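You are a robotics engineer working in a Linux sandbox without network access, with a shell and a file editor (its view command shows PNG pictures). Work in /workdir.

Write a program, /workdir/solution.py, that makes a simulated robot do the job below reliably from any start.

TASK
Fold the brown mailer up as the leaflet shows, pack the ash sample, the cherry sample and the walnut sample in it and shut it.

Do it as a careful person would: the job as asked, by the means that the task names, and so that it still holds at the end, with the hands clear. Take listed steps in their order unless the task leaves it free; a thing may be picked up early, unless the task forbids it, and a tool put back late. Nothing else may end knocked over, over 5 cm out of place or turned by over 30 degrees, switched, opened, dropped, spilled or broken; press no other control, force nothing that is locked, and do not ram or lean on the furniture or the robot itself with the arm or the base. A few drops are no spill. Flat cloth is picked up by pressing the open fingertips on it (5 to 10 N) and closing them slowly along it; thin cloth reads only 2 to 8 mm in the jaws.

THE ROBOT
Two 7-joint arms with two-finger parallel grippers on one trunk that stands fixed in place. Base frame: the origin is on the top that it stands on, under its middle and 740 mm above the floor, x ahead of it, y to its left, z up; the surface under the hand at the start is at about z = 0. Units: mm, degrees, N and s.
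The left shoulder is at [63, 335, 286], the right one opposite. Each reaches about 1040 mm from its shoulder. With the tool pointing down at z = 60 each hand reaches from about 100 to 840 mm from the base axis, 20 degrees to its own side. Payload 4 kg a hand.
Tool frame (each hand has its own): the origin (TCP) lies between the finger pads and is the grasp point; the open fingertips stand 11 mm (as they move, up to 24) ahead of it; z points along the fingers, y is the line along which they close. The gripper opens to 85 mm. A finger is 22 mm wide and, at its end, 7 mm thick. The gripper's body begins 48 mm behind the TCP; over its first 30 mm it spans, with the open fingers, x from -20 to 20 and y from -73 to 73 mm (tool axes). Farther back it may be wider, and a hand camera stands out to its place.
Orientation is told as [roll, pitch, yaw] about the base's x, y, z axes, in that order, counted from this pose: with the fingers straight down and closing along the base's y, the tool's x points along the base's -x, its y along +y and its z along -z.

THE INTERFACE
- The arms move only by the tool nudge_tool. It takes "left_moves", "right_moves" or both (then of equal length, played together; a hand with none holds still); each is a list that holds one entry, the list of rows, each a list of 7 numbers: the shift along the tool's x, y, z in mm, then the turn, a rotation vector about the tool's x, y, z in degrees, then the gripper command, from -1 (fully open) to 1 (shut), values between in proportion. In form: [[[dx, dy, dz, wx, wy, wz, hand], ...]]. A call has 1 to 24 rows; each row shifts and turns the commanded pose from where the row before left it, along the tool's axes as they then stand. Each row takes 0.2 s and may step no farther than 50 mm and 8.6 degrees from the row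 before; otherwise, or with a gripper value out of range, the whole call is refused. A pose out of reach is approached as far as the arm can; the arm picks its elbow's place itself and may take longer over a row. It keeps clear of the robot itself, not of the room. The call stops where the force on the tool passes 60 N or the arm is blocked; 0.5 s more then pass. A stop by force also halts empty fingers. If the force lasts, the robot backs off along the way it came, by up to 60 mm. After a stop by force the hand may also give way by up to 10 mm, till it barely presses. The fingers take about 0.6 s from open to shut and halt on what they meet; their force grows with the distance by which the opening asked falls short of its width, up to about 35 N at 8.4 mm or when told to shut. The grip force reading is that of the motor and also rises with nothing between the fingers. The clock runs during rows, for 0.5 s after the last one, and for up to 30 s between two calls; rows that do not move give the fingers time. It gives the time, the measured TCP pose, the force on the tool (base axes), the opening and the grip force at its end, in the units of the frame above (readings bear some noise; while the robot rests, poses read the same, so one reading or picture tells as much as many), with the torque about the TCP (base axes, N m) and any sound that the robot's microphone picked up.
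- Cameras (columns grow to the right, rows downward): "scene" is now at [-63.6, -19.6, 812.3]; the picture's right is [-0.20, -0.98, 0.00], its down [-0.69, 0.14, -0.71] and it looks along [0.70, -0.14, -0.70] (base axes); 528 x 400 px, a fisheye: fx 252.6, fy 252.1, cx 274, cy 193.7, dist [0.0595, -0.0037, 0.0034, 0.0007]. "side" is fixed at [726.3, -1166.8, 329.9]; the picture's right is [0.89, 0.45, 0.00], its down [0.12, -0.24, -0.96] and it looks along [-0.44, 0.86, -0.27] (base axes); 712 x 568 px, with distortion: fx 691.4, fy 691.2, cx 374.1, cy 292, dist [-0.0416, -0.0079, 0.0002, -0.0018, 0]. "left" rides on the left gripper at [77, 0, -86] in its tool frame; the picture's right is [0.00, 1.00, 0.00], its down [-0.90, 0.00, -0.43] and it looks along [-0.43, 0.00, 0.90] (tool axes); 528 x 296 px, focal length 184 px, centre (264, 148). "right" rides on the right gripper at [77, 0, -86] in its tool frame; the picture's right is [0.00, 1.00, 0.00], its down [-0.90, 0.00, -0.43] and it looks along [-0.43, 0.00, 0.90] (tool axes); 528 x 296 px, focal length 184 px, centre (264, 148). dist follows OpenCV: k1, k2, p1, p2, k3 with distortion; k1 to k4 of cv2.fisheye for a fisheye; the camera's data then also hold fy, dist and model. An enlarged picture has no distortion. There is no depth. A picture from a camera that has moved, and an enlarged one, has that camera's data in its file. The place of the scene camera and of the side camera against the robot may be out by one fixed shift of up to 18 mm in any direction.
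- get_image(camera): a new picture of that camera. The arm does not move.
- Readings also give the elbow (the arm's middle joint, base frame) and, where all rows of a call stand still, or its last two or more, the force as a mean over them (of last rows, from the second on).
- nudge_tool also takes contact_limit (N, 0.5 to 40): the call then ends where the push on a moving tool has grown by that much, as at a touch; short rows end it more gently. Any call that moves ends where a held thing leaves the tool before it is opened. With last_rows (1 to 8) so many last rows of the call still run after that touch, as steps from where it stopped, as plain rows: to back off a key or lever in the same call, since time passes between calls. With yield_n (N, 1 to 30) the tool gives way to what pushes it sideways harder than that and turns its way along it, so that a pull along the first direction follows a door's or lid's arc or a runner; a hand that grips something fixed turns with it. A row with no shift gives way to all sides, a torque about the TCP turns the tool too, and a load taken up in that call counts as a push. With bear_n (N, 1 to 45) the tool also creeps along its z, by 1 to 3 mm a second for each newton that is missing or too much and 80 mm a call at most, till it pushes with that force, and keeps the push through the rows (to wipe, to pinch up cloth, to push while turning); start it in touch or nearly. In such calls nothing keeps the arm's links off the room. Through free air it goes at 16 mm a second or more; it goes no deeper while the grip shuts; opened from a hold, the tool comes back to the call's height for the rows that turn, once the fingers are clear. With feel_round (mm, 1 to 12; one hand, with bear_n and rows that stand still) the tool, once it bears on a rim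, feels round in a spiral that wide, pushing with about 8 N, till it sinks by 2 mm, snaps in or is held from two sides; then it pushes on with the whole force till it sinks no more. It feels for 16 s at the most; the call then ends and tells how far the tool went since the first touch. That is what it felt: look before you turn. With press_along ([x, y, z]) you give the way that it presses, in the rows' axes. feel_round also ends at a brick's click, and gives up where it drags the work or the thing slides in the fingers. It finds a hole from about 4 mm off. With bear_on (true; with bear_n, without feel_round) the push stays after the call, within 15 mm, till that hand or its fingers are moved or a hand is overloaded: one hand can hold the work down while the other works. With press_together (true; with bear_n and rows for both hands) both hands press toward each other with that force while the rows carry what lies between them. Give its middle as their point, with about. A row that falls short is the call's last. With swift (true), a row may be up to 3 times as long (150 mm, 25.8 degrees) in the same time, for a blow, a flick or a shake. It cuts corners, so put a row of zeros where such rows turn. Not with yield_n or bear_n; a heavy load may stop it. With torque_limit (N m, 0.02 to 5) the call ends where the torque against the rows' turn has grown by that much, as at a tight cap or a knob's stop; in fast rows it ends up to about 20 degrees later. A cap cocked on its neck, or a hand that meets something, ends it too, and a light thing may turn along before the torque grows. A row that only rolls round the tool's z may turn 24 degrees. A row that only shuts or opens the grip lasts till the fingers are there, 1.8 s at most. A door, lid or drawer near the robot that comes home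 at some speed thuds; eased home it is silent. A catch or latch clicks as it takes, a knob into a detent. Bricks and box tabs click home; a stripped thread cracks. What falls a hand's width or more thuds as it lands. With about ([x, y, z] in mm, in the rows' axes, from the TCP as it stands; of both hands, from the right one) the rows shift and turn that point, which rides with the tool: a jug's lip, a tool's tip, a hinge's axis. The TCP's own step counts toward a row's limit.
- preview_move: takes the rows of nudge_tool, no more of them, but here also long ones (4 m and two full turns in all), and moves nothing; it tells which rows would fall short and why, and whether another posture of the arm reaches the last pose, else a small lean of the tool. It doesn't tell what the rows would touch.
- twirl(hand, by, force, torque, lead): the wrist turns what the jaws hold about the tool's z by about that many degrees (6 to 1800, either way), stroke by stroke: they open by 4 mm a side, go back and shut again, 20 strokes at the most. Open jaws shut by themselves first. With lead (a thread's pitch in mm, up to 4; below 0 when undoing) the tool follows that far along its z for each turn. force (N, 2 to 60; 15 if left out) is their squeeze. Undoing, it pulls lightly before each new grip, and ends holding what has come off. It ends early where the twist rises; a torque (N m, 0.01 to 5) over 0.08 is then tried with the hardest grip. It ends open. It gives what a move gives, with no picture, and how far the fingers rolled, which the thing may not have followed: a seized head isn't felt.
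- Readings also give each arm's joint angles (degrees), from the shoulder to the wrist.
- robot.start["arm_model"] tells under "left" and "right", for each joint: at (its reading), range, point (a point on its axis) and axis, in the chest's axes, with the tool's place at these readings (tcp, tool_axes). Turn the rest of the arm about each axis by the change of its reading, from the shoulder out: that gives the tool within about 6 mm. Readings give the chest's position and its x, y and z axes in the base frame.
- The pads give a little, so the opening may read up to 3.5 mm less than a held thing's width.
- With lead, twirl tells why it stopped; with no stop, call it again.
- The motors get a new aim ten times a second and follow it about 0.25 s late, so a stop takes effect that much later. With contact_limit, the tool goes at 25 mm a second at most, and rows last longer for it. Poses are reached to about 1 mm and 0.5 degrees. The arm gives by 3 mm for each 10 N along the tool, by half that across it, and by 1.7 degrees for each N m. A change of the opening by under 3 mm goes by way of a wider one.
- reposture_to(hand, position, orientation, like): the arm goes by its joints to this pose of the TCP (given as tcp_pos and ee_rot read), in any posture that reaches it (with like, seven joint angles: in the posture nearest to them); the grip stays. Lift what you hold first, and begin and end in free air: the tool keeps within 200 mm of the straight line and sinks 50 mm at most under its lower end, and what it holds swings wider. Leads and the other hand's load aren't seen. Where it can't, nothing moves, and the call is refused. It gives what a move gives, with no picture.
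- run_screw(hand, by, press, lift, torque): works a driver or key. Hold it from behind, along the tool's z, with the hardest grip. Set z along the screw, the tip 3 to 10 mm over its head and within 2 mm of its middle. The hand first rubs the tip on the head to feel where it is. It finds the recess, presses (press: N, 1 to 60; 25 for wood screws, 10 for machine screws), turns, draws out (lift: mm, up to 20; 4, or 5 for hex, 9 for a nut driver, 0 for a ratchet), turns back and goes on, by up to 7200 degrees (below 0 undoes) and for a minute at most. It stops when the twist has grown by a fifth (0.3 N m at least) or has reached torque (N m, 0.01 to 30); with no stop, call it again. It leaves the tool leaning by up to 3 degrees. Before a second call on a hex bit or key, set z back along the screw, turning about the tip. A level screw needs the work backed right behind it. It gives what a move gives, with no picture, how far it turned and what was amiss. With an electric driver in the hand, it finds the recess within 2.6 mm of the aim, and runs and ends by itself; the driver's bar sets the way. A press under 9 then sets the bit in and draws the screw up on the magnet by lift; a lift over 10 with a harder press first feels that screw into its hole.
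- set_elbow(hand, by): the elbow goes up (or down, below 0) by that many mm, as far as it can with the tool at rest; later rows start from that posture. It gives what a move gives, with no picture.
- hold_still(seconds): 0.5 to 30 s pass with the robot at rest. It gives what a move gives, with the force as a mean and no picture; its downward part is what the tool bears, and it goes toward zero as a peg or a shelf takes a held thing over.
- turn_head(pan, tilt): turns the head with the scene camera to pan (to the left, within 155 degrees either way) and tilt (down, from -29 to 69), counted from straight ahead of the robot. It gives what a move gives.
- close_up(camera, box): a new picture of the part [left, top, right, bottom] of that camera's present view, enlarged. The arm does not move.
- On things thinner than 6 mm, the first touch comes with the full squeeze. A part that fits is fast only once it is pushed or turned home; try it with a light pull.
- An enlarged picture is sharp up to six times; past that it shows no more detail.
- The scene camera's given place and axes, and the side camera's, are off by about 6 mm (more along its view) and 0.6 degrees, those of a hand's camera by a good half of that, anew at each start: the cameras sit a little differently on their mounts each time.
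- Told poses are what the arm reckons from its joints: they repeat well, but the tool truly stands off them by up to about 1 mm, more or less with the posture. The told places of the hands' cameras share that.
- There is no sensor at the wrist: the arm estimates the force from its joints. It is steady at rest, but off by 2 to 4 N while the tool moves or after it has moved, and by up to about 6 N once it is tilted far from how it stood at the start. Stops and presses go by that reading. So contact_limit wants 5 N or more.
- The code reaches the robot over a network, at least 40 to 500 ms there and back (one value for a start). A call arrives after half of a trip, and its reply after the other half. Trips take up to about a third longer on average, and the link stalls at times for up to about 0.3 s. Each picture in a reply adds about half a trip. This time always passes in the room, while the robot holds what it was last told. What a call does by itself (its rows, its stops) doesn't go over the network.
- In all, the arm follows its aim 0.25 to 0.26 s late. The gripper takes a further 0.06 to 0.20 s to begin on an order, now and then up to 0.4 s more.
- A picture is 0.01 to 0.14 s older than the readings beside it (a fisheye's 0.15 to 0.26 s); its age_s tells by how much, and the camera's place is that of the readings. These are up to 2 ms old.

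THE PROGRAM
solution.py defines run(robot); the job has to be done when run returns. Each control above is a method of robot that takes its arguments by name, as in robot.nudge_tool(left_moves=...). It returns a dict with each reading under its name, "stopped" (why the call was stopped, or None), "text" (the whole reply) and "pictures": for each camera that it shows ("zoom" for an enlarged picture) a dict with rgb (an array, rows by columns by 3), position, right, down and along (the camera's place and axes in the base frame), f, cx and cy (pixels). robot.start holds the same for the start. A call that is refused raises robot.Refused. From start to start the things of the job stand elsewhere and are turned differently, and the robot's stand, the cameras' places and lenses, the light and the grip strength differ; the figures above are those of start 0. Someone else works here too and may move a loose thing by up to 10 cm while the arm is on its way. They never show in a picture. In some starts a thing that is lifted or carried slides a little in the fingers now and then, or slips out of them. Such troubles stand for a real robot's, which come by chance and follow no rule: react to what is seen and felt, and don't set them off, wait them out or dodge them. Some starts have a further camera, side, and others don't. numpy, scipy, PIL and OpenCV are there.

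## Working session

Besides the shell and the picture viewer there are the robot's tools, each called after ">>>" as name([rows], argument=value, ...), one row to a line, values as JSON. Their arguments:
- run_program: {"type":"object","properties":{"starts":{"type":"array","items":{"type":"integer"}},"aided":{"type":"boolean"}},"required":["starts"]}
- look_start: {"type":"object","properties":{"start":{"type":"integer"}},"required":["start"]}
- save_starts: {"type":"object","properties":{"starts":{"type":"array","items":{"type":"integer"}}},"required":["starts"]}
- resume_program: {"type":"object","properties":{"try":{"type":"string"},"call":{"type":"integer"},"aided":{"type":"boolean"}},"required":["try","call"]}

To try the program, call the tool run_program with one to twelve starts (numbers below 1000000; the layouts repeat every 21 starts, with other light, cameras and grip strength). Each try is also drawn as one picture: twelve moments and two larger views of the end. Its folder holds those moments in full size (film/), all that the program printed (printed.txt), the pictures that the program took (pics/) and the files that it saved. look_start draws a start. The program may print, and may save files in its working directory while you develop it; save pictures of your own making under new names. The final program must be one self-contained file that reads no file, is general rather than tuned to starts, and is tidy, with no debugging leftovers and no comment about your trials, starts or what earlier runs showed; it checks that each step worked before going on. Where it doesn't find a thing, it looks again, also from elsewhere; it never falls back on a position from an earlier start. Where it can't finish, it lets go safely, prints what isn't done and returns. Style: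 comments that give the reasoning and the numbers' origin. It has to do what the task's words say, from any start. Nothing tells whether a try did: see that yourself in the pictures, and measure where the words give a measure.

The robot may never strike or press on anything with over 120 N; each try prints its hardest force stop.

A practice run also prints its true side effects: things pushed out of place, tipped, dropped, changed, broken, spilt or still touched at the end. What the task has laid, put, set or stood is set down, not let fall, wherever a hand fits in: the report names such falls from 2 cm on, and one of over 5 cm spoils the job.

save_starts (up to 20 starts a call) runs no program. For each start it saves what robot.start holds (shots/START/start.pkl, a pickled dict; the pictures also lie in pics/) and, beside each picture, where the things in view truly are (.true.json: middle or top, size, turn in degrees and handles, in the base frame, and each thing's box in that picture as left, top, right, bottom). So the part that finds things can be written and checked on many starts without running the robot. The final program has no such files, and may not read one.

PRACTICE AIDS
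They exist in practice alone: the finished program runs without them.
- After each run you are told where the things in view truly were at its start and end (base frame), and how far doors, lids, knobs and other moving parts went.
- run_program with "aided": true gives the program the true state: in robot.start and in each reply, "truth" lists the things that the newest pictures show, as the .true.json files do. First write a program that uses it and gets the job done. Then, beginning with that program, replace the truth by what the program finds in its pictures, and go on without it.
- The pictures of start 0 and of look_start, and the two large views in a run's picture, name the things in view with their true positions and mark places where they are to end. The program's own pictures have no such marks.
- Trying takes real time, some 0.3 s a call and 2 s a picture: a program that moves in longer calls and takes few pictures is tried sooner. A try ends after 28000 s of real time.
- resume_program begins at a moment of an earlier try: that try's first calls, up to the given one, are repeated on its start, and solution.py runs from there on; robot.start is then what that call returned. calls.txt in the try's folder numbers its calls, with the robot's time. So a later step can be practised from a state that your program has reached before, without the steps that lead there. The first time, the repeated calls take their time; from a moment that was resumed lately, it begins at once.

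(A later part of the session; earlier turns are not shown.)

```bash
cd /workdir && cat dev/k_job* dev/9_run*
```

```text
# ---------------------------------------------------------------- looking about

# Places and camera headings from which the right hand overlooks the table. Seeing the blank from
# all three, turned by 80 degrees and 25 cm apart, fixes the cameras to within a millimetre.
VANTAGES = ((st(0, 600) + 320 * UP, -30), (st(-60, 640) + 330 * UP, -110), (st(-20, 820) + 300 * UP, -45))


def rise(rig, hands=HANDS):
    rig.move({h: [(rig.aim[h][0] + max(300 - rig.aim[h][0][2], 0) * UP, rig.aim[h][1], 85)] for h in hands})


def overlook(rig):
    """Both hands go high over the table, into postures from which all that follows is in reach."""
    rise(rig)
    for hand, p in (("right", VANTAGES[0][0]), ("left", st(100, 280) + 320 * UP)):
        rig.posture(hand, p, tool(toward(CAMERA_SIDE)))


def visit(rig, vantage):
    rig.to("right", vantage[0], tool(toward(vantage[1])))


def survey(rig, eyes):
    """The first round: the blank, the cameras, the table and the samples."""
    overlook(rig)
    views = []
    for vantage in VANTAGES:
        visit(rig, vantage)
        eyes.blank(eyes.B)
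        views += eyes.view("right")
    eyes.table = survey_table(views + eyes.view("left"))
    for name in WOODS:
        find_sample(rig, eyes, name)


def find_blank(rig, eyes, guess):
    if eyes.blank(guess):
        return
    overlook(rig)
    for vantage in VANTAGES:
        visit(rig, vantage)
        if eyes.blank():
            return overlook(rig)
    raise Trouble("the mailer is nowhere to be seen")


def find_sample(rig, eyes, name):
    rise(rig, ["right"])
    for vantage in VANTAGES[::-1]:
        visit(rig, vantage)
        if eyes.seek(name):
            return
    raise Trouble("the %s sample is nowhere to be seen" % name)


def look(rig, eyes, guess=None, changed=None):
    """The mailer's frame. If it is not made out, the free hands draw back for another look."""
    if not eyes.mailer(guess, changed):
        poses = {h: rig.aim[h] for h in HANDS if h not in rig.busy}
        for hand, (p, R) in poses.items():
            rig.to(hand, p - 60 * R[:, 2])
        if not eyes.mailer(guess, changed):
            raise Trouble("the mailer cannot be made out")
        for hand, (p, R) in poses.items():
            rig.to(hand, p)
    return eyes.B


# ---------------------------------------------------------------- the samples

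SAMPLE_RIM = densely(SAMPLE, 12)


def take(rig, eyes, name, depth):
    """Picks a sample off the table, with the fingertips `depth` below its top. Someone may move
    it at any time, so it is looked at from 150 above and once more from 35."""
    height, facing = 150, lengthwise(eyes.samples[name])
    for _ in range(14):
        S = eyes.samples[name]
        facing = lengthwise(S) if height > 35 else lengthwise(S, facing)
        p, R = gripping(S(0, 0, 16 - depth), facing)
        rig.move({"right": [(p + height * UP, R, 85)]})
        seen = eyes.sample(name, 130 if height > 35 else 40)
        if not seen:
            if height > 35:
                find_sample(rig, eyes, name)
            height = 150
        elif np.linalg.norm(seen.c - S.c) > 15 or abs(seen.V @ facing) > sin(10):
            continue
        elif height > 35:
            height = 35
        elif grasp(rig, *gripping(seen(0, 0, 16 - depth), lengthwise(seen, facing))):
            return
        else:
            rig.to("right", p + 35 * UP)
    raise Trouble("the %s sample could not be picked up" % name)


def gap(frame, half, points):
    """Distance from a rectangle on the table to the nearest of the points."""
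    return np.linalg.norm(np.maximum(abs(frame.local(points)[:, :2]) - half, 0), axis=1).min()


def in_the_work(S):
    """Whether a sample lies where the mailer or the hands come down to the table at the stations."""
    rim = S.out(SAMPLE_RIM)
    return (rim @ ALONG < np.interp(rim @ BACK, (-175, -155, -35, -15), (610, 650, 660, 770))).any()


def parking_plan(samples, swept, table):
    """{name: place} for the samples that are in the way."""
    def crowded(A, B):    # 14 by 50: the open fingers
        return min(gap(P, half, Q.out(SAMPLE_RIM)) for P, Q in ((A, B), (B, A)) for half in ((55, 34), (14, 50))) == 0

    spots = [Frame(st(back, along), yaw) for back in range(-230, 170, 10)
             for along in np.arange(table.end - 36, 630, -10) for yaw in (-45, 45)]
    spots = [S for S in spots if not in_the_work(Frame(S.c - 4 * ALONG + 4 * BACK, S.yaw))    # 4: to spare
             and np.linalg.norm((S.c - SHOULDER["right"])[:2]) < 680    # in reach of an upright hand
             and (S.out(SAMPLE) @ BACK).min() > table.front + 17]
    dear = np.array([15 * max(25 - gap(S, (45, 24), swept), 0) + 3 * max(S.c @ ALONG + 80 - table.end, 0)
                     for S in spots])    # close to the blank's way, or to the table's end
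    for pull in (0, 10):    # the nearest places, or, on a short table, packed into its front corner
        places, plan = dict(samples), {}
        for name in sorted(samples, key=lambda n: samples[n].c @ (BACK - ALONG)):
            if in_the_work(samples[name]) or gap(samples[name], (45, 24), swept) < 18:
                cost = dear + [np.linalg.norm(S.c - samples[name].c) + pull * S.c @ (BACK - ALONG) for S in spots]
                plan[name] = next((spots[i] for i in cost.argsort()
                                   if not any(crowded(spots[i], places[n]) for n in places if n != name)), None)
                places[name] = plan[name] or samples[name]
        if all(plan.values()):
            return {name: spot for name, spot in plan.items() if np.linalg.norm(spot.c - samples[name].c) > 6
                    or abs(spot.V @ samples[name].U) > sin(8)}
    raise Trouble("there is no room to lay the samples aside")


def lay_aside(rig, eyes, name, spot):
    take(rig, eyes, name, 11)
    try:
        rig.by("right", 26 * UP, step=25)    # just over the other samples
        if not put_down(rig, spot.c, lengthwise(spot), 11, 26):
            raise Trouble("there is something where the %s sample was to lie" % name)
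    except Slip:    # it lies below the hand, and the next plan starts from there
        spot = Frame(rig.pose("right")[0], spot.yaw)
    p, R = rig.aim["right"]
    rig.move({"right": [(p + 30 * UP, R, 61), (p + 140 * UP, R, 85)]})
    eyes.samples[name] = spot
    if not eyes.sample(name, 100):
        find_sample(rig, eyes, name)


def clear_the_way(rig, eyes):
    """Lays aside the samples that the blank would sweep or the work would cover."""
    outline = densely(np.c_[OUTLINE, np.zeros(len(OUTLINE))], 30)
    swept = np.vstack([pose.out(outline) for _, poses in Route(eyes.table.leaflet).strokes(eyes.B) for pose in poses])
    for _ in range(12):
        plan = parking_plan(eyes.samples, swept, eyes.table)
        if not plan:
            return
        lay_aside(rig, eyes, *next(iter(plan.items())))
    raise Trouble("the samples could not be laid aside")


def lies_well(B, S):
    """Whether a sample in the box leaves room for the wings beside it and the tuck before it."""
    u, v, _ = B.local(S.out(SAMPLE)).T
    return abs(u).max() < 88 and v.min() > -51


def pack(rig, eyes, name, u, depth):
    """Lays a sample in the box, with its length from front to back and its middle at u.
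    The open hand fits between the walls only within 26 of the middle; from there it pushes."""
    side, within = np.sign(u), None
    for _ in range(5):
        B = eyes.B
        beside, R = B(-240, 0), tool(toward(-10))
        try:
            if within is None:
                rig.to("right", beside + 170 * UP, R)
                take(rig, eyes, name, depth)
                rig.by("right", 30 * UP, step=25)    # carried low as far as the box
                rig.move({"right": [(beside + 57 * UP, R), (beside + 135 * UP, R)]}, step=30)
            else:    # it fell in, or lies badly: it is picked up again
                p, R = gripping(within(0, 0, 19 - depth), lengthwise(within, -B.V))
                rig.move({"right": [(p + 110 * UP, R, 61)]})
                if not grasp(rig, p, R):
                    raise Slip()
                rig.to("right", p + 105 * UP, step=25)
            p, R = gripping(B(side * 26, 5, 19 - depth), -B.V)
            rig.move({"right": [(p + 105 * UP, R)]}, step=30)
            B = look(rig, eyes)
            if not put_down(rig, B(side * 26, 5, 3), -B.V, depth, 105):
                rig.to("right", beside + 135 * UP, tool(toward(-10)), step=30)    # it has slid in the fingers
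                put_down(rig, eyes.samples[name].c, lengthwise(eyes.samples[name]), depth, 105)
                raise Slip()
            if u:
                push_aside(rig, B, side, 26, abs(u))
            placed = True
        except Slip:
            placed = False
        p, R = rig.aim["right"]
        detour = [(beside + 170 * UP, tool(toward(-10)))] if B.local(p)[0] < -240 else []    # clear of the lid
        rig.move({"right": [(p + max(150 - p[2], 0) * UP, R), *detour, (B(0, 0, 170), tool(-B.V), 85)]})
        B = look(rig, eyes)
        within = eyes.contents().get(name)
        # One that lies by a side wall cannot be gripped again; the fingers do not fit there.
        if within and (placed and lies_well(B, within) or abs(B.local(within.c)[0]) > 36):
            return
    raise Trouble("the %s sample could not be packed" % name)


# ---------------------------------------------------------------- the job

# The mailer is slid from one place to the next, for each step to be in reach of both hands.
SIDE_STATION = Frame(st(19, 541), 119)
PACK_STATION = Frame(st(45, 480), 119)
WING_STATIONS = {-1: Frame(st(22, 557), 119), 1: Frame(st(-35, 535), 42)}
LID_STATION = Frame(st(30, 620), 90)


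def near(B, goal, mm, degrees):
    return np.linalg.norm(B.c - goal.c) < mm and abs(wrap(B.yaw - goal.yaw)) < degrees


def steer(rig, eyes):
    """Brings the flat blank to its station, one stroke at a time."""
    route = Route(eyes.table.leaflet, [S.c for S in eyes.samples.values()])
    for _ in range(12):
        if near(eyes.B, STATION, 12, 4):
            overlook(rig)
            find_blank(rig, eyes, eyes.B)
            if near(eyes.B, STATION, 15, 5):
                return
        cage, poses = route.strokes(eyes.B)[0]
        stroke(rig, cage, poses)
        find_blank(rig, eyes, poses[-1])
    raise Trouble("the blank could not be steered into place")


def fold(rig, eyes, step, result, least):
    """Does a step till the first panel of `result`, the angles that it leaves once the card has
    sprung back, is seen to stand at `least` degrees or more."""
    panel = next(iter(result))
    for _ in range(3):
        look(rig, eyes, step(eyes.B), result)
        if eyes.angles[panel] >= least:
            return eyes.B
    raise Trouble("the %s would not fold" % (panel if isinstance(panel, str) else panel[0]))


def shift(rig, eyes, hand, side, goal):
    """Slides the box to the goal by a side wall, which that hand then still holds."""
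    for _ in range(3):
        if hand not in rig.busy:
            take_wall(rig, hand, look(rig, eyes), side)
        if 5 < rig.width(hand) < 14:    # the double wall reads 9.3
            slide(rig, hand, look(rig, eyes), goal)
            if near(look(rig, eyes, goal), goal, 15, 6):
                return eyes.B
        leave_wall(rig, hand)
    raise Trouble("the box could not be slid along")


def raise_walls(rig, eyes):
    def front(B):    # till it is first held down, the blank may still be moved away
        if not near(B, STATION, 25, 8):
            overlook(rig)
            steer(rig, eyes)
            B = eyes.B
        rig.move({"right": [(B(-75, 120, 110), tool(-B.U), 0)]})
        front_wall(rig, B)

    fold(rig, eyes, front, {"front": 85, ("front ear", 1): -7, ("front ear", -1): -7}, 68)
    result = {"back": 83, "lid": -39, "tuck": 24, ("back ear", 1): -26, ("back ear", -1): -26}
    fold(rig, eyes, lambda B: back_wall(rig, B), result, 68)


def close_side(rig, eyes, hand, side):
    """Ears in, the side wall up, over and down, and its tabs into the slots; the other hand holds the base."""
    look(rig, eyes)
    for end, wall in ((1, "back"), (-1, "front")):
        # An ear that is bent in pulls its wall out by 5 degrees, unless the other side holds it.
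        result = {(wall + " ear", side): 90, wall: eyes.angles[wall] - 5 * (side < 0)}
        B = fold(rig, eyes, lambda B: ear(rig, hand, B, side, end), result, 60)
    if side > 0:    # the left hand comes round to the pose for prying
        rig.to(hand, B(240, -10, 110), tool(-B.V, B.U, 6))
    result = {("outer", side): 90, ("top", side): 10, ("inner", side): 127}
    B = fold(rig, eyes, lambda B: side_wall(rig, hand, B, side), result, 70)
    lock_side(rig, hand, B, side)
    eyes.angles.update({("outer", side): 90, ("top", side): 85, ("inner", side): 95, "front": 84.5, "back": 84.5})
    rig.grip(hand, 0)
    lift_off(rig, HANDS[hand == "left"], 110)


def close_sides(rig, eyes):
    """Each hand closes the side next to it, and then slides the box on by that wall."""
    B = eyes.B
    hold_down(rig, "left", B(65, -5, 3), tool(-B.V, -B.V, 8), 22)
    rig.to("right", B(-260, 200, 80))
    close_side(rig, eyes, "right", -1)
    rig.to("left", B(150, -110, 200), tool(-B.V))
    shift(rig, eyes, "right", -1, SIDE_STATION)
    leave_wall(rig, "right")

    B = look(rig, eyes)
    rig.to("right", B(-70, 0, 135), tool(-B.U))
    hold_down(rig, "right", B(-55, 0, 3), tool(-B.U), 95)
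    rig.posture("left", B(230, 40, 130), tool(B.U, B.U, 40))
    close_side(rig, eyes, "left", 1)
    rig.to("right", B(-170, 0, 200), tool(-B.V))
    B = shift(rig, eyes, "left", 1, PACK_STATION)
    leave_wall(rig, "left")
    rig.to("left", B(230, -40, 170), tool(-B.V))
    look(rig, eyes)


def pack_all(rig, eyes):
    """The samples (48 wide) lie side by side, 6 apart. The middle one comes last, and is held
    higher up, so that the fingers stay clear of the others."""
    for name, u, depth in (("ash", 54, 11), ("cherry", -54, 11), ("walnut", 0, 8)):
        pack(rig, eyes, name, u, depth)


def lid_angle(eyes):
    """0 with the lid lying level behind the box, 180 with it shut."""
    return eyes.angles["back"] + eyes.angles["lid"]


def bend_wing(rig, eyes, hand, side, lid, share):
    look(rig, eyes)
    name = "wing", side
    fold(rig, eyes, lambda B: start_wing(rig, hand, B, side, lid_angle(eyes)), {name: 51, "lid": lid}, 33)
    return fold(rig, eyes, lambda B: wing(rig, hand, B, side, lid_angle(eyes), share), {name: 90, "lid": -8}, 78)


def bend_wings(rig, eyes):
    """Each hand bends the wing next to it, while the other holds the box by the far wall."""
    B = eyes.B
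    rig.move({"right": [(B(-240, 0, 170), tool(toward(-10))),
                        (WING_STATIONS[-1](-200, 100, 280), tool(-B.U, B.V, 20))]})
    rig.to("left", B(130, -60, 170))
    shift(rig, eyes, "left", 1, WING_STATIONS[-1])
    B = bend_wing(rig, eyes, "right", -1, -38, 0)
    leave_wall(rig, "left")
    rig.to("left", B(200, -40, 200), tool(-B.V))
    rig.to("right", B(-190, -40, 170), tool(-B.V))
    B = shift(rig, eyes, "right", -1, WING_STATIONS[1])
    rig.posture("left", B(160, 130, 290), tool(B.U, B.U + B.V, 20), 10)
    bend_wing(rig, eyes, "left", 1, -15, 1)


def shut(rig, eyes):
    """The right hand tucks the lid in while the left holds the box; then both leave it."""
    B = shift(rig, eyes, "right", -1, LID_STATION)
    leave_wall(rig, "right")
    rig.move({"right": [(B(-130, -60, 330), tool(-B.V)), (B(-60, 30, 340), tool(-B.U))]})
    rig.posture("left", B(200, -18, 180), tool(-B.V, B.U, 35), 10)
    anchor(rig, "left", look(rig, eyes), 1)
    look(rig, eyes)
    fold(rig, eyes, lambda B: bend_tuck(rig, "right", B, lid_angle(eyes), eyes.angles["tuck"]),
         {"tuck": 53, "lid": -20}, 42)
    B = fold(rig, eyes, lambda B: shut_lid(rig, "right", B, lid_angle(eyes)), {"lid": 95, "tuck": 84}, 86)
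    lift_off(rig, "left", 120, unit(UP + B.U))
    rig.call("hold_still", seconds=5)
    look(rig, eyes)
    if eyes.angles["lid"] < 86:
        raise Trouble("the lid has sprung open again")


def bring_into_place(rig, eyes):
    survey(rig, eyes)
    if eyes.B is None:
        find_blank(rig, eyes, None)
    clear_the_way(rig, eyes)
    overlook(rig)
    find_blank(rig, eyes, eyes.B)
    steer(rig, eyes)


STAGES = (("bringing the blank into place", bring_into_place), ("raising the front and back walls", raise_walls),
          ("closing the sides", close_sides), ("packing the samples", pack_all),
          ("bending the lid's wings", bend_wings), ("shutting the lid", shut))


def let_go(rig):
    """Sets down what is carried, opens the fingers a little and draws both hands back."""
    rig.pressing.clear()
    if rig.carrying:
        with suppress(Trouble, rig.robot.Refused):
            rig.to("right", rig.aim["right"][0] * [1, 1, 0] + 22 * UP, step=20, contact_limit=8)
        rig.carrying = False
    for hand in HANDS:
        with suppress(Trouble, rig.robot.Refused):    # the other arm may be in the way
            rig.grip(hand, min(max(rig.width(hand), 0) + 12, 85))
            rig.by(hand, -70 * rig.aim[hand][1][:, 2], step=15)
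        with suppress(Trouble, rig.robot.Refused):
            rig.by(hand, max(260 - rig.aim[hand][0][2], 0) * UP, step=25)


def do(rig, eyes):
    for done, (_, stage) in enumerate(STAGES):
        try:
            stage(rig, eyes)
        except (Trouble, rig.robot.Refused) as trouble:
            print(traceback.format_exc()[-1200:]) #dev
            print("Stopped: %s. Not done: %s." % (trouble, "; ".join(what for what, _ in STAGES[done:])))
            return let_go(rig)
    print("The mailer is folded, packed and shut.")


def run(robot):
    rig = Rig(robot)
    do(rig, Eyes(rig))
```

```bash
cd /workdir && cat dev/i_shut.py dev/a_geom.py dev/c_blank.py dev/h_model.py dev/0_head.py
```

```text
# ---------------------------------------------------------------- packing and shutting

def gripping(P, camera_side):
    """The pose that has the fingertips at P while they stand 48 apart, as upright as the reach allows."""
    R = reaching("right", P, camera_side)[1]
    return P - ahead(48) * R[:, 2], R


def lengthwise(sample, like=toward(CAMERA_SIDE)):
    """That of the two ways along a sample which is nearer to `like`."""
    return max((sample.U, -sample.U), key=lambda d: d @ like)


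def grasp(rig, p, R):
    """Comes down the last 35 mm and shuts. True if a sample's width is then in the fingers."""
    rig.move({"right": [(p + 35 * UP, R, 61)]})
    if not rig.to("right", p, step=10, contact_limit=9):
        rig.grip("right", 0)
        rig.carrying = 43 < rig.width("right") < 51    # 48, less what the pads give
    rig.say('gripped', ['right']) #dev
    if not rig.carrying:
        rig.to("right", rig.aim["right"][0], opening=61, rest=3)
    return rig.carrying


def put_down(rig, place, camera_side, depth, height):
    """Lowers the sample from that height till it touches, and lets go. Returns False, with the
    sample raised again, if it touches higher up than on another sample."""
    p, R = gripping(place + (16 - depth) * UP, camera_side)
    rig.move({"right": [(p + height * UP, R)]}, step=30)
    rig.to("right", p - 2 * UP, step=10, contact_limit=8)
    rig.say('down', ['right']) #dev
    if rig.pose("right")[0][2] > p[2] + 22:
        rig.to("right", p + height * UP)
        return False
    rig.carrying = False
    rig.to("right", rig.aim["right"][0] + UP / 2, opening=53, rest=3)
    return True


def push_aside(rig, B, side, start, goal):
    """Pushes a sample along the box's bottom with the shut tips, its middle from u = start to goal."""
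    R = rig.aim["right"][1]

    def tips(u, z):
        return tips_at(B(side * u, 5, z), R)

    # The tips touch at 24 + 6.7 from the middle: half the sample's width and half their own.
    over = tips(start - 36, 32)
    rig.move({"right": [(rig.aim["right"][0] + 24 * UP, R), over, over, tips(start - 36, 12.5)]}, step=12)
    rig.move({"right": [tips(goal - 24 - 6.7, 12.5), tips(goal - 36, 14)]}, step=6)


def anchor(rig, hand, B, side):
    """Holds the box by pressing on the outer corner of a side wall's ridge, clear of the lid."""
    out = side * B.U
    R = tool(-B.V, out, 35)
    p = B(side * 104, -18, 72) - TIP * R[:, 2]
    rig.move({hand: [(p + 50 * out + 60 * UP, R, 0), (p - 12 * R[:, 2], R)]})
    rig.to(hand, p, step=4)
    rig.press(hand, 25, -unit(UP + out / 5))
    rig.say('anchor', [hand]) #dev


def by_the_wall(B, side, opening):
    """The pose that pinches a side wall near the front, leant away from the lid."""
    R = tool(-B.V, -B.V, 17)
    return B(side * 99.4, -28, 44) - ahead(16) * R[:, 2], R, opening


def take_wall(rig, hand, B, side):
    p, R, w = by_the_wall(B, side, 40)
    rig.move({hand: [(p - 70 * R[:, 2], R, w), (p, R)]}, step=25)
    rig.grip(hand, 0)
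    rig.busy.add(hand)
    rig.say('wall', [hand]) #dev


def leave_wall(rig, hand):
    rig.grip(hand, 34)
    rig.by(hand, -85 * rig.aim[hand][1][:, 2])
    rig.busy.discard(hand)


def lid_crease(B):
    """On top of the back wall, which leans out by 5 degrees once the sides hold its ears."""
    return Crease(B(0, 67.5, 70.5), B.V)


def twist(rig, hand, at, path):
    """Pinches a flap and turns it through the path; `at` gives the pose for (depth, *a path's entry)."""
    rig.move({hand: [(*at(-45, *path[0]), 60), at(-10, *path[0]), at(30, *path[0])]}, step=30)
    rig.grip(hand, 0)
    rig.say('pinched', [hand]); rig.look('pinched', at=(0, 100, 130), half=200) #dev
    for a, b in zip(path, path[1:]):
        rig.move({hand: [at(30, *angles) for angles in np.linspace(a, b, 8)[1:]]}, step=20, rest=4)
        rig.say('twisted', [hand]); rig.look('twisted', at=(0, 100, 130), half=200) #dev
    rig.grip(hand, 45)
    rig.move({hand: [at(-25, *path[-1])]})


def start_wing(rig, hand, B, side, lid):
    """Gives a wing its first 50 degrees by pinching and twisting it. A mere push would only swing
    the lid, whose own crease is no stiffer. `lid` is the lid's angle above the table."""
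    crease = lid_crease(B)
    rig.expect([('wing', side)]) #dev

    def at(depth, lid, bend):
        up, wing = crease.way(lid), side * B.U * cos(bend) + crease.way(lid + 90) * sin(bend)
        x, z = wing * cos(24) - up * sin(24), -up * cos(24) - wing * sin(24)
        edge = crease.point + side * 91.3 * B.U + 98 * up + 44 * wing
        return edge + (depth - TIP) * z, np.column_stack([x, np.cross(z, x), z])

    twist(rig, hand, at, [(lid, 0), (min(lid, 56), 100), (min(lid, 56), 62)])


def wing(rig, hand, B, side, lid, share):
    """Bends a wing on to 153 degrees, so that it stays square to the lid and will pass inside the
    wall. One finger backs the lid while the other rolls the wing round; for that the hand must turn
    by 48 degrees against the box. With `share` 1 the holding hand turns the box instead, where the
    working arm's reach does not allow it. Returns the box's frame afterwards."""
    holder = HANDS[hand == "left"]
    grip, axes = B.local(rig.aim[holder][0]), B.M.T @ rig.aim[holder][1]
    lk = lambda t: (rig.say(t), rig.look(t, at=(side * 60, 70, 130), half=170)) #dev
    rig.expect([('wing', side)]) #dev

    def frame(slant):
        yaw = B.yaw + side * share * (slant - 40)
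        return Frame(B(side * 91.3, 67.5) - turn(UP, yaw) @ vec(side * 91.3, 67.5, 0), yaw)

    def at(lid, bend, slant):    # slant: of the fingers' closing line against the lid's plane
        F = frame(slant)
        out, crease = side * F.U, lid_crease(F)
        across = out * cos(slant) - F.V * sin(slant)
        way = out * sin(slant) + F.V * cos(slant)
        R = tool(way, way, 42)
        aside, forward = 45 * vec(cos(bend), sin(bend)) + 1.5 * vec(sin(bend), -cos(bend))
        opening = (forward + 1.5) / sin(slant)
        behind = (crease.point + 70 * crease.way(lid) - 1.5 * crease.way(lid + 90)
                  + (91.3 + aside - opening * cos(slant)) * out)
        return behind + opening / 2 * across - R @ vec(-10, 0, ahead(opening)), R, opening

    def play(steps, **options):
        ways = {hand: [at(*step) for step in steps]}
        if share:
            ways[holder] = [(frame(step[2]).out(grip), frame(step[2]).M @ axes) for step in steps]
        rig.move(ways, **options)
        rig.expect(box=frame(steps[-1][2])) #dev

    first, out = at(lid - 14, 48, 40), side * B.U
    rig.move({hand: [(first[0] + 85 * out + 90 * UP, *first[1:]), (first[0] + 70 * out, *first[1:]), first]})
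    lk('under') #dev
    rig.expect([('wing', side), 'lid', 'tuck']) #dev
    play([(a, 48, 40) for a in np.linspace(lid - 14, 90, 6)[1:]], step=16)    # the lid is stood upright
    lk('up') #dev
    rig.expect([('wing', side), 'lid'], angles={'lid': 5}) #dev
    roll = [(90, 65, 45), (90, 78, 50), (90, 90, 55), (90, 105, 62), (90, 120, 70), (90, 137, 79), (90, 153, 88)]
    play(roll, step=10, swing=4)
    lk('rolled') #dev
    rig.call("hold_still", seconds=SETTING_TIME)
    play(roll[-2:1:-1] + [(90, 72, 47), (70, 65, 45), (50, 55, 45)], step=14, swing=5)
    rig.expect(angles={'lid': -10, ('wing', side): 90}) #dev
    rig.by(hand, 90 * side * frame(45).U + 20 * UP)
    if share:
        rig.by(hand, 60 * UP)
    lk('free') #dev
    return frame(45)


def bend_tuck(rig, hand, B, lid, tuck):
    """Twists the tuck flap to 102 degrees; it keeps about 55, enough for a finger to curl it further."""
    crease = lid_crease(B)
    rig.expect(['tuck', 'lid', ('wing', 1), ('wing', -1)]) #dev

    def at(depth, lid, tuck):
        return (crease.point - 15 * B.U + 119.6 * crease.way(lid) + (61 - depth + TIP) * crease.way(lid + tuck),
                tool(-B.U, -B.V, lid + tuck - 90))

    twist(rig, hand, at, [(lid, tuck), (30, 102), (55, 58)])
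    rig.expect(angles={'tuck': 56}) #dev


def shut_lid(rig, hand, B, lid):
    """One pad pushes the lid forward by its tuck flap. From 140 degrees on the open fingers span lid
    and flap: the front one curls the flap past square, for its edge to enter behind the front wall,
    while the other takes the lid down. Last, the lid is held just past level till it stays."""
    crease = Crease(lid_crease(B).point - 15 * B.U, B.V)
    lk = lambda t: (rig.say(t, [hand]), rig.look(t, at=(0, 20, 100), half=170)) #dev
    rig.expect(['tuck', 'lid', ('wing', 1), ('wing', -1)]) #dev

    def behind(lid, radius):    # on the lid's outer face
        return crease.point + radius * crease.way(lid) - 1.5 * crease.way(lid + 90)

    def on_tuck(lid, tuck):    # on the flap's outer face; the lid is 119.6 long
        return crease.point + 119.6 * crease.way(lid) + 44 * crease.way(lid + tuck) - 1.5 * crease.way(lid + tuck + 90)

    def push(lid, tuck, opening=85):
        return pad_at(on_tuck(lid, tuck), -B.V, -B.U, 0, opening)

    def span(lid, front):
        across = behind(lid, 62) - front
        return pad_at(front, -B.V, -B.U, np.degrees(np.arctan2(across[2], across @ B.V)), np.linalg.norm(across))

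    first = push(lid - 14, 53)
    rig.move({hand: [(rig.aim[hand][0] + 20 * UP, *first[1:]), (first[0] + 80 * UP, *first[1:]), first]})
    lk('behind') #dev
    rig.move({hand: [push(a, np.interp(a, (60, 120), (53, 64))) for a in np.linspace(lid - 14, 120, 8)[1:]]}, step=22)
    lk('forward') #dev
    rig.move({hand: [push(129, 76), push(136, 90, 80), span(142, on_tuck(142, 102))]}, step=7, swing=3)
    lk('curled') #dev
    rig.move({hand: [span(149, on_tuck(149, 104))]}, step=4, swing=3)
    lk('entering') #dev
    rig.move({hand: [span(157, on_tuck(157, 100))]}, step=4, swing=3)
    lk('entered') #dev
    rig.move({hand: [span(a, B(-15, -58, 77)) for a in (164, 170)]}, step=4, swing=3)
    lk('in') #dev
    press = [pad_at(behind(a, 62), B.V, -B.U, lean, 85) for a, lean in ((170, -4), (182, 2))]
    rig.move({hand: press}, step=4, swing=3)
    lk('pressed') #dev
    rig.call("hold_still", seconds=SETTING_TIME)
    rig.by(hand, 30 * UP, step=10)
    rig.by(hand, 100 * UP)
    lk('shut') #dev
import math
import re
from contextlib import suppress
from functools import partial

import numpy as np
import cv2
from scipy.linalg import block_diag
from scipy.spatial.transform import Rotation

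# ---------------------------------------------------------------- geometry

HANDS = ("left", "right")
UP = np.array([0., 0., 1.])
FINGERS_DOWN = np.diag([-1., 1., -1.])    # the tool's axes at [0, 0, 0]


def vec(*a):
    return np.array(a, float)


def unit(v):
    return np.asarray(v, float) / (np.linalg.norm(v) + 1e-12)


def cos(deg):
    return np.cos(np.radians(deg))


def sin(deg):
    return np.sin(np.radians(deg))


def wrap(deg):
    return (deg + 180) % 360 - 180


def heading(v):
    return np.degrees(np.arctan2(v[1], v[0]))


def toward(deg):
    return vec(cos(deg), sin(deg), 0)


def turn(axis, deg):
    return Rotation.from_rotvec(unit(axis) * np.radians(deg)).as_matrix()


def angle_between(R0, R1):
    return np.degrees(Rotation.from_matrix(R0.T @ R1).magnitude())


def tool(camera_side, lean_to=UP, lean=0):
    """Fingers down, camera toward `camera_side`; then the wrist is leant toward `lean_to`."""
    x = unit(camera_side)
    R = np.column_stack([x, np.cross(-UP, x), -UP])
    return turn(np.cross(UP, lean_to), lean) @ R if lean else R


class Frame:
    """A place and a heading on the table."""

    def __init__(self, centre, yaw):
        self.c, self.yaw, self.M = vec(centre[0], centre[1], 0), float(wrap(yaw)), turn(UP, yaw)
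        self.U, self.V = self.M.T[:2]

    def __call__(self, u, v, z=0):
        return self.c + self.M @ vec(u, v, z)

    def out(self, points):
        return self.c + np.asarray(points, float) @ self.M.T

    def local(self, points):
        return (np.asarray(points, float) - self.c) @ self.M


# The table runs obliquely past the robot: these point to its back and along it to the right.
BACK, ALONG = toward(45), toward(-45)


def st(back, along):
    """A point on the table, from its distances toward the back and along it."""
    return back * BACK + along * ALONG


# ---------------------------------------------------------------- the mailer

# The mailer's own frame: u along its base, v toward the lid, origin under the base's middle.
# All measures were taken from enlarged pictures of the blank. The card is 3 thick.
HALF_OUTLINE = vec((0, -129.5), (101, -129.5), (133, -125), (157, -112), (157, -62), (173, -62), (179, -59),
                   (245, -55), (245, 55), (179, 59), (173, 62), (157, 62), (157, 112), (133, 125), (101, 127.5),
                   (101, 134), (110, 137), (125, 149), (140, 167), (152, 185), (152, 223), (93, 244.5),
                   (89, 251), (89, 295), (84, 306), (72, 311.5))
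OUTLINE = np.vstack([HALF_OUTLINE, HALF_OUTLINE[:0:-1] * [-1, 1]])

# Where it is folded: both hands reach all of it, and the lid's wings clear the right arm's foot.
STATION = Frame(st(30, 440), 150)
MAST = vec(-5, 0, 0)


def densely(outline, gap):
    ends = zip(outline, np.roll(outline, -1, 0))
    return np.vstack([np.linspace(a, b, int(np.linalg.norm(b - a) / gap) + 1, endpoint=False) for a, b in ends])


def off_segment(P, A, B):
    """Distance of the points P from the segments A-B."""
    k = np.clip(((P - A) * (B - A)).sum(-1) / ((B - A) ** 2).sum(-1), 0, 1)
    return np.linalg.norm(P - A - k[..., None] * (B - A), axis=-1)


def panels():
    """{name: (parent, a point on its crease, the crease's axis, outline)}, all as they lie in the blank."""
    def band(half, near, far):
        return [(-half, near), (half, near), (half, far), (-half, far)]

    X, Y = vec(1, 0, 0), vec(0, 1, 0)
    tree = {"base": (None, (0, 0), X, band(103, -61.5, 61.5)),
            "front": ("base", (0, -61.5), -X, band(100, -61.5, -129.5)),
            "back": ("base", (0, 61.5), X, band(100, 61.5, 130.8)),
            "lid": ("back", (0, 130.8), X, band(91.3, 130.8, 250.4)),
            "tuck": ("lid", (0, 250.4), X, [(-89, 250.4), (89, 250.4), (89, 295), (84, 306), (72, 311.5),
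                                            (-72, 311.5), (-84, 306), (-89, 295)])}
    ear = vec((100, 63.5), (153, 63.5), (157, 67), (157, 112), (133, 125), (100, 127.5))
    for side in (1, -1):
        for name, parent, outline in (
                ("front ear", "front", ear * [1, -1]), ("back ear", "back", ear),
                ("wing", "lid", [(91.3, 132), (110, 137), (125, 149), (140, 167), (152, 185), (152, 223), (91.3, 245)]),
                ("outer", "base", [(103, -62), (172.2, -62), (172.2, 62), (103, 62)]),
                ("top", ("outer", side), [(172.2, -62), (179.4, -59), (179.4, 59), (172.2, 62)]),
                ("inner", ("top", side), [(179.4, -59), (245, -55), (245, 55), (179.4, 59)])):
            outline = np.multiply(outline, [side, 1])
            tree[name, side] = (parent, outline[0], -side * Y, outline)
    return {name: (parent, vec(*point, 1.5), axis, np.array([(*p, 1.5) for p in outline]))
            for name, (parent, point, axis, outline) in tree.items()}


PANELS = panels()


def folded(frame, angles):
    """{name: (R, t)} that take each panel from the blank to its place in the room."""
    places = {None: (frame.M, frame.c)}
    for name, (parent, point, axis, _) in PANELS.items():
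        (R, t), bend = places[parent], turn(axis, angles.get(name, 0))
        places[name] = (R @ bend, t + R @ (point - bend @ point))
    del places[None]
    return places


"""Folds the brown mailer as its leaflet shows, packs the three wood samples in it and shuts it.

1. The cameras find the blank, the table and the samples. Samples that lie in the way are laid
   aside, and two fingertips steer the blank to where both hands reach it.
2. One hand holds the base down while the other raises the front and back walls, turns the ears
   in, and rolls each side wall over them till its tabs click into the base.
3. The samples are laid side by side on the bottom.
4. The lid's wings and tuck flap are bent, and the lid is shut with all three inside the walls.

After each step a model of the mailer is fitted to new pictures. It tells where the mailer now is
and how far the step got; a step that fell short is done again.
Units are mm, degrees, N and s, in the base frame unless a name or comment says otherwise.
"""
```

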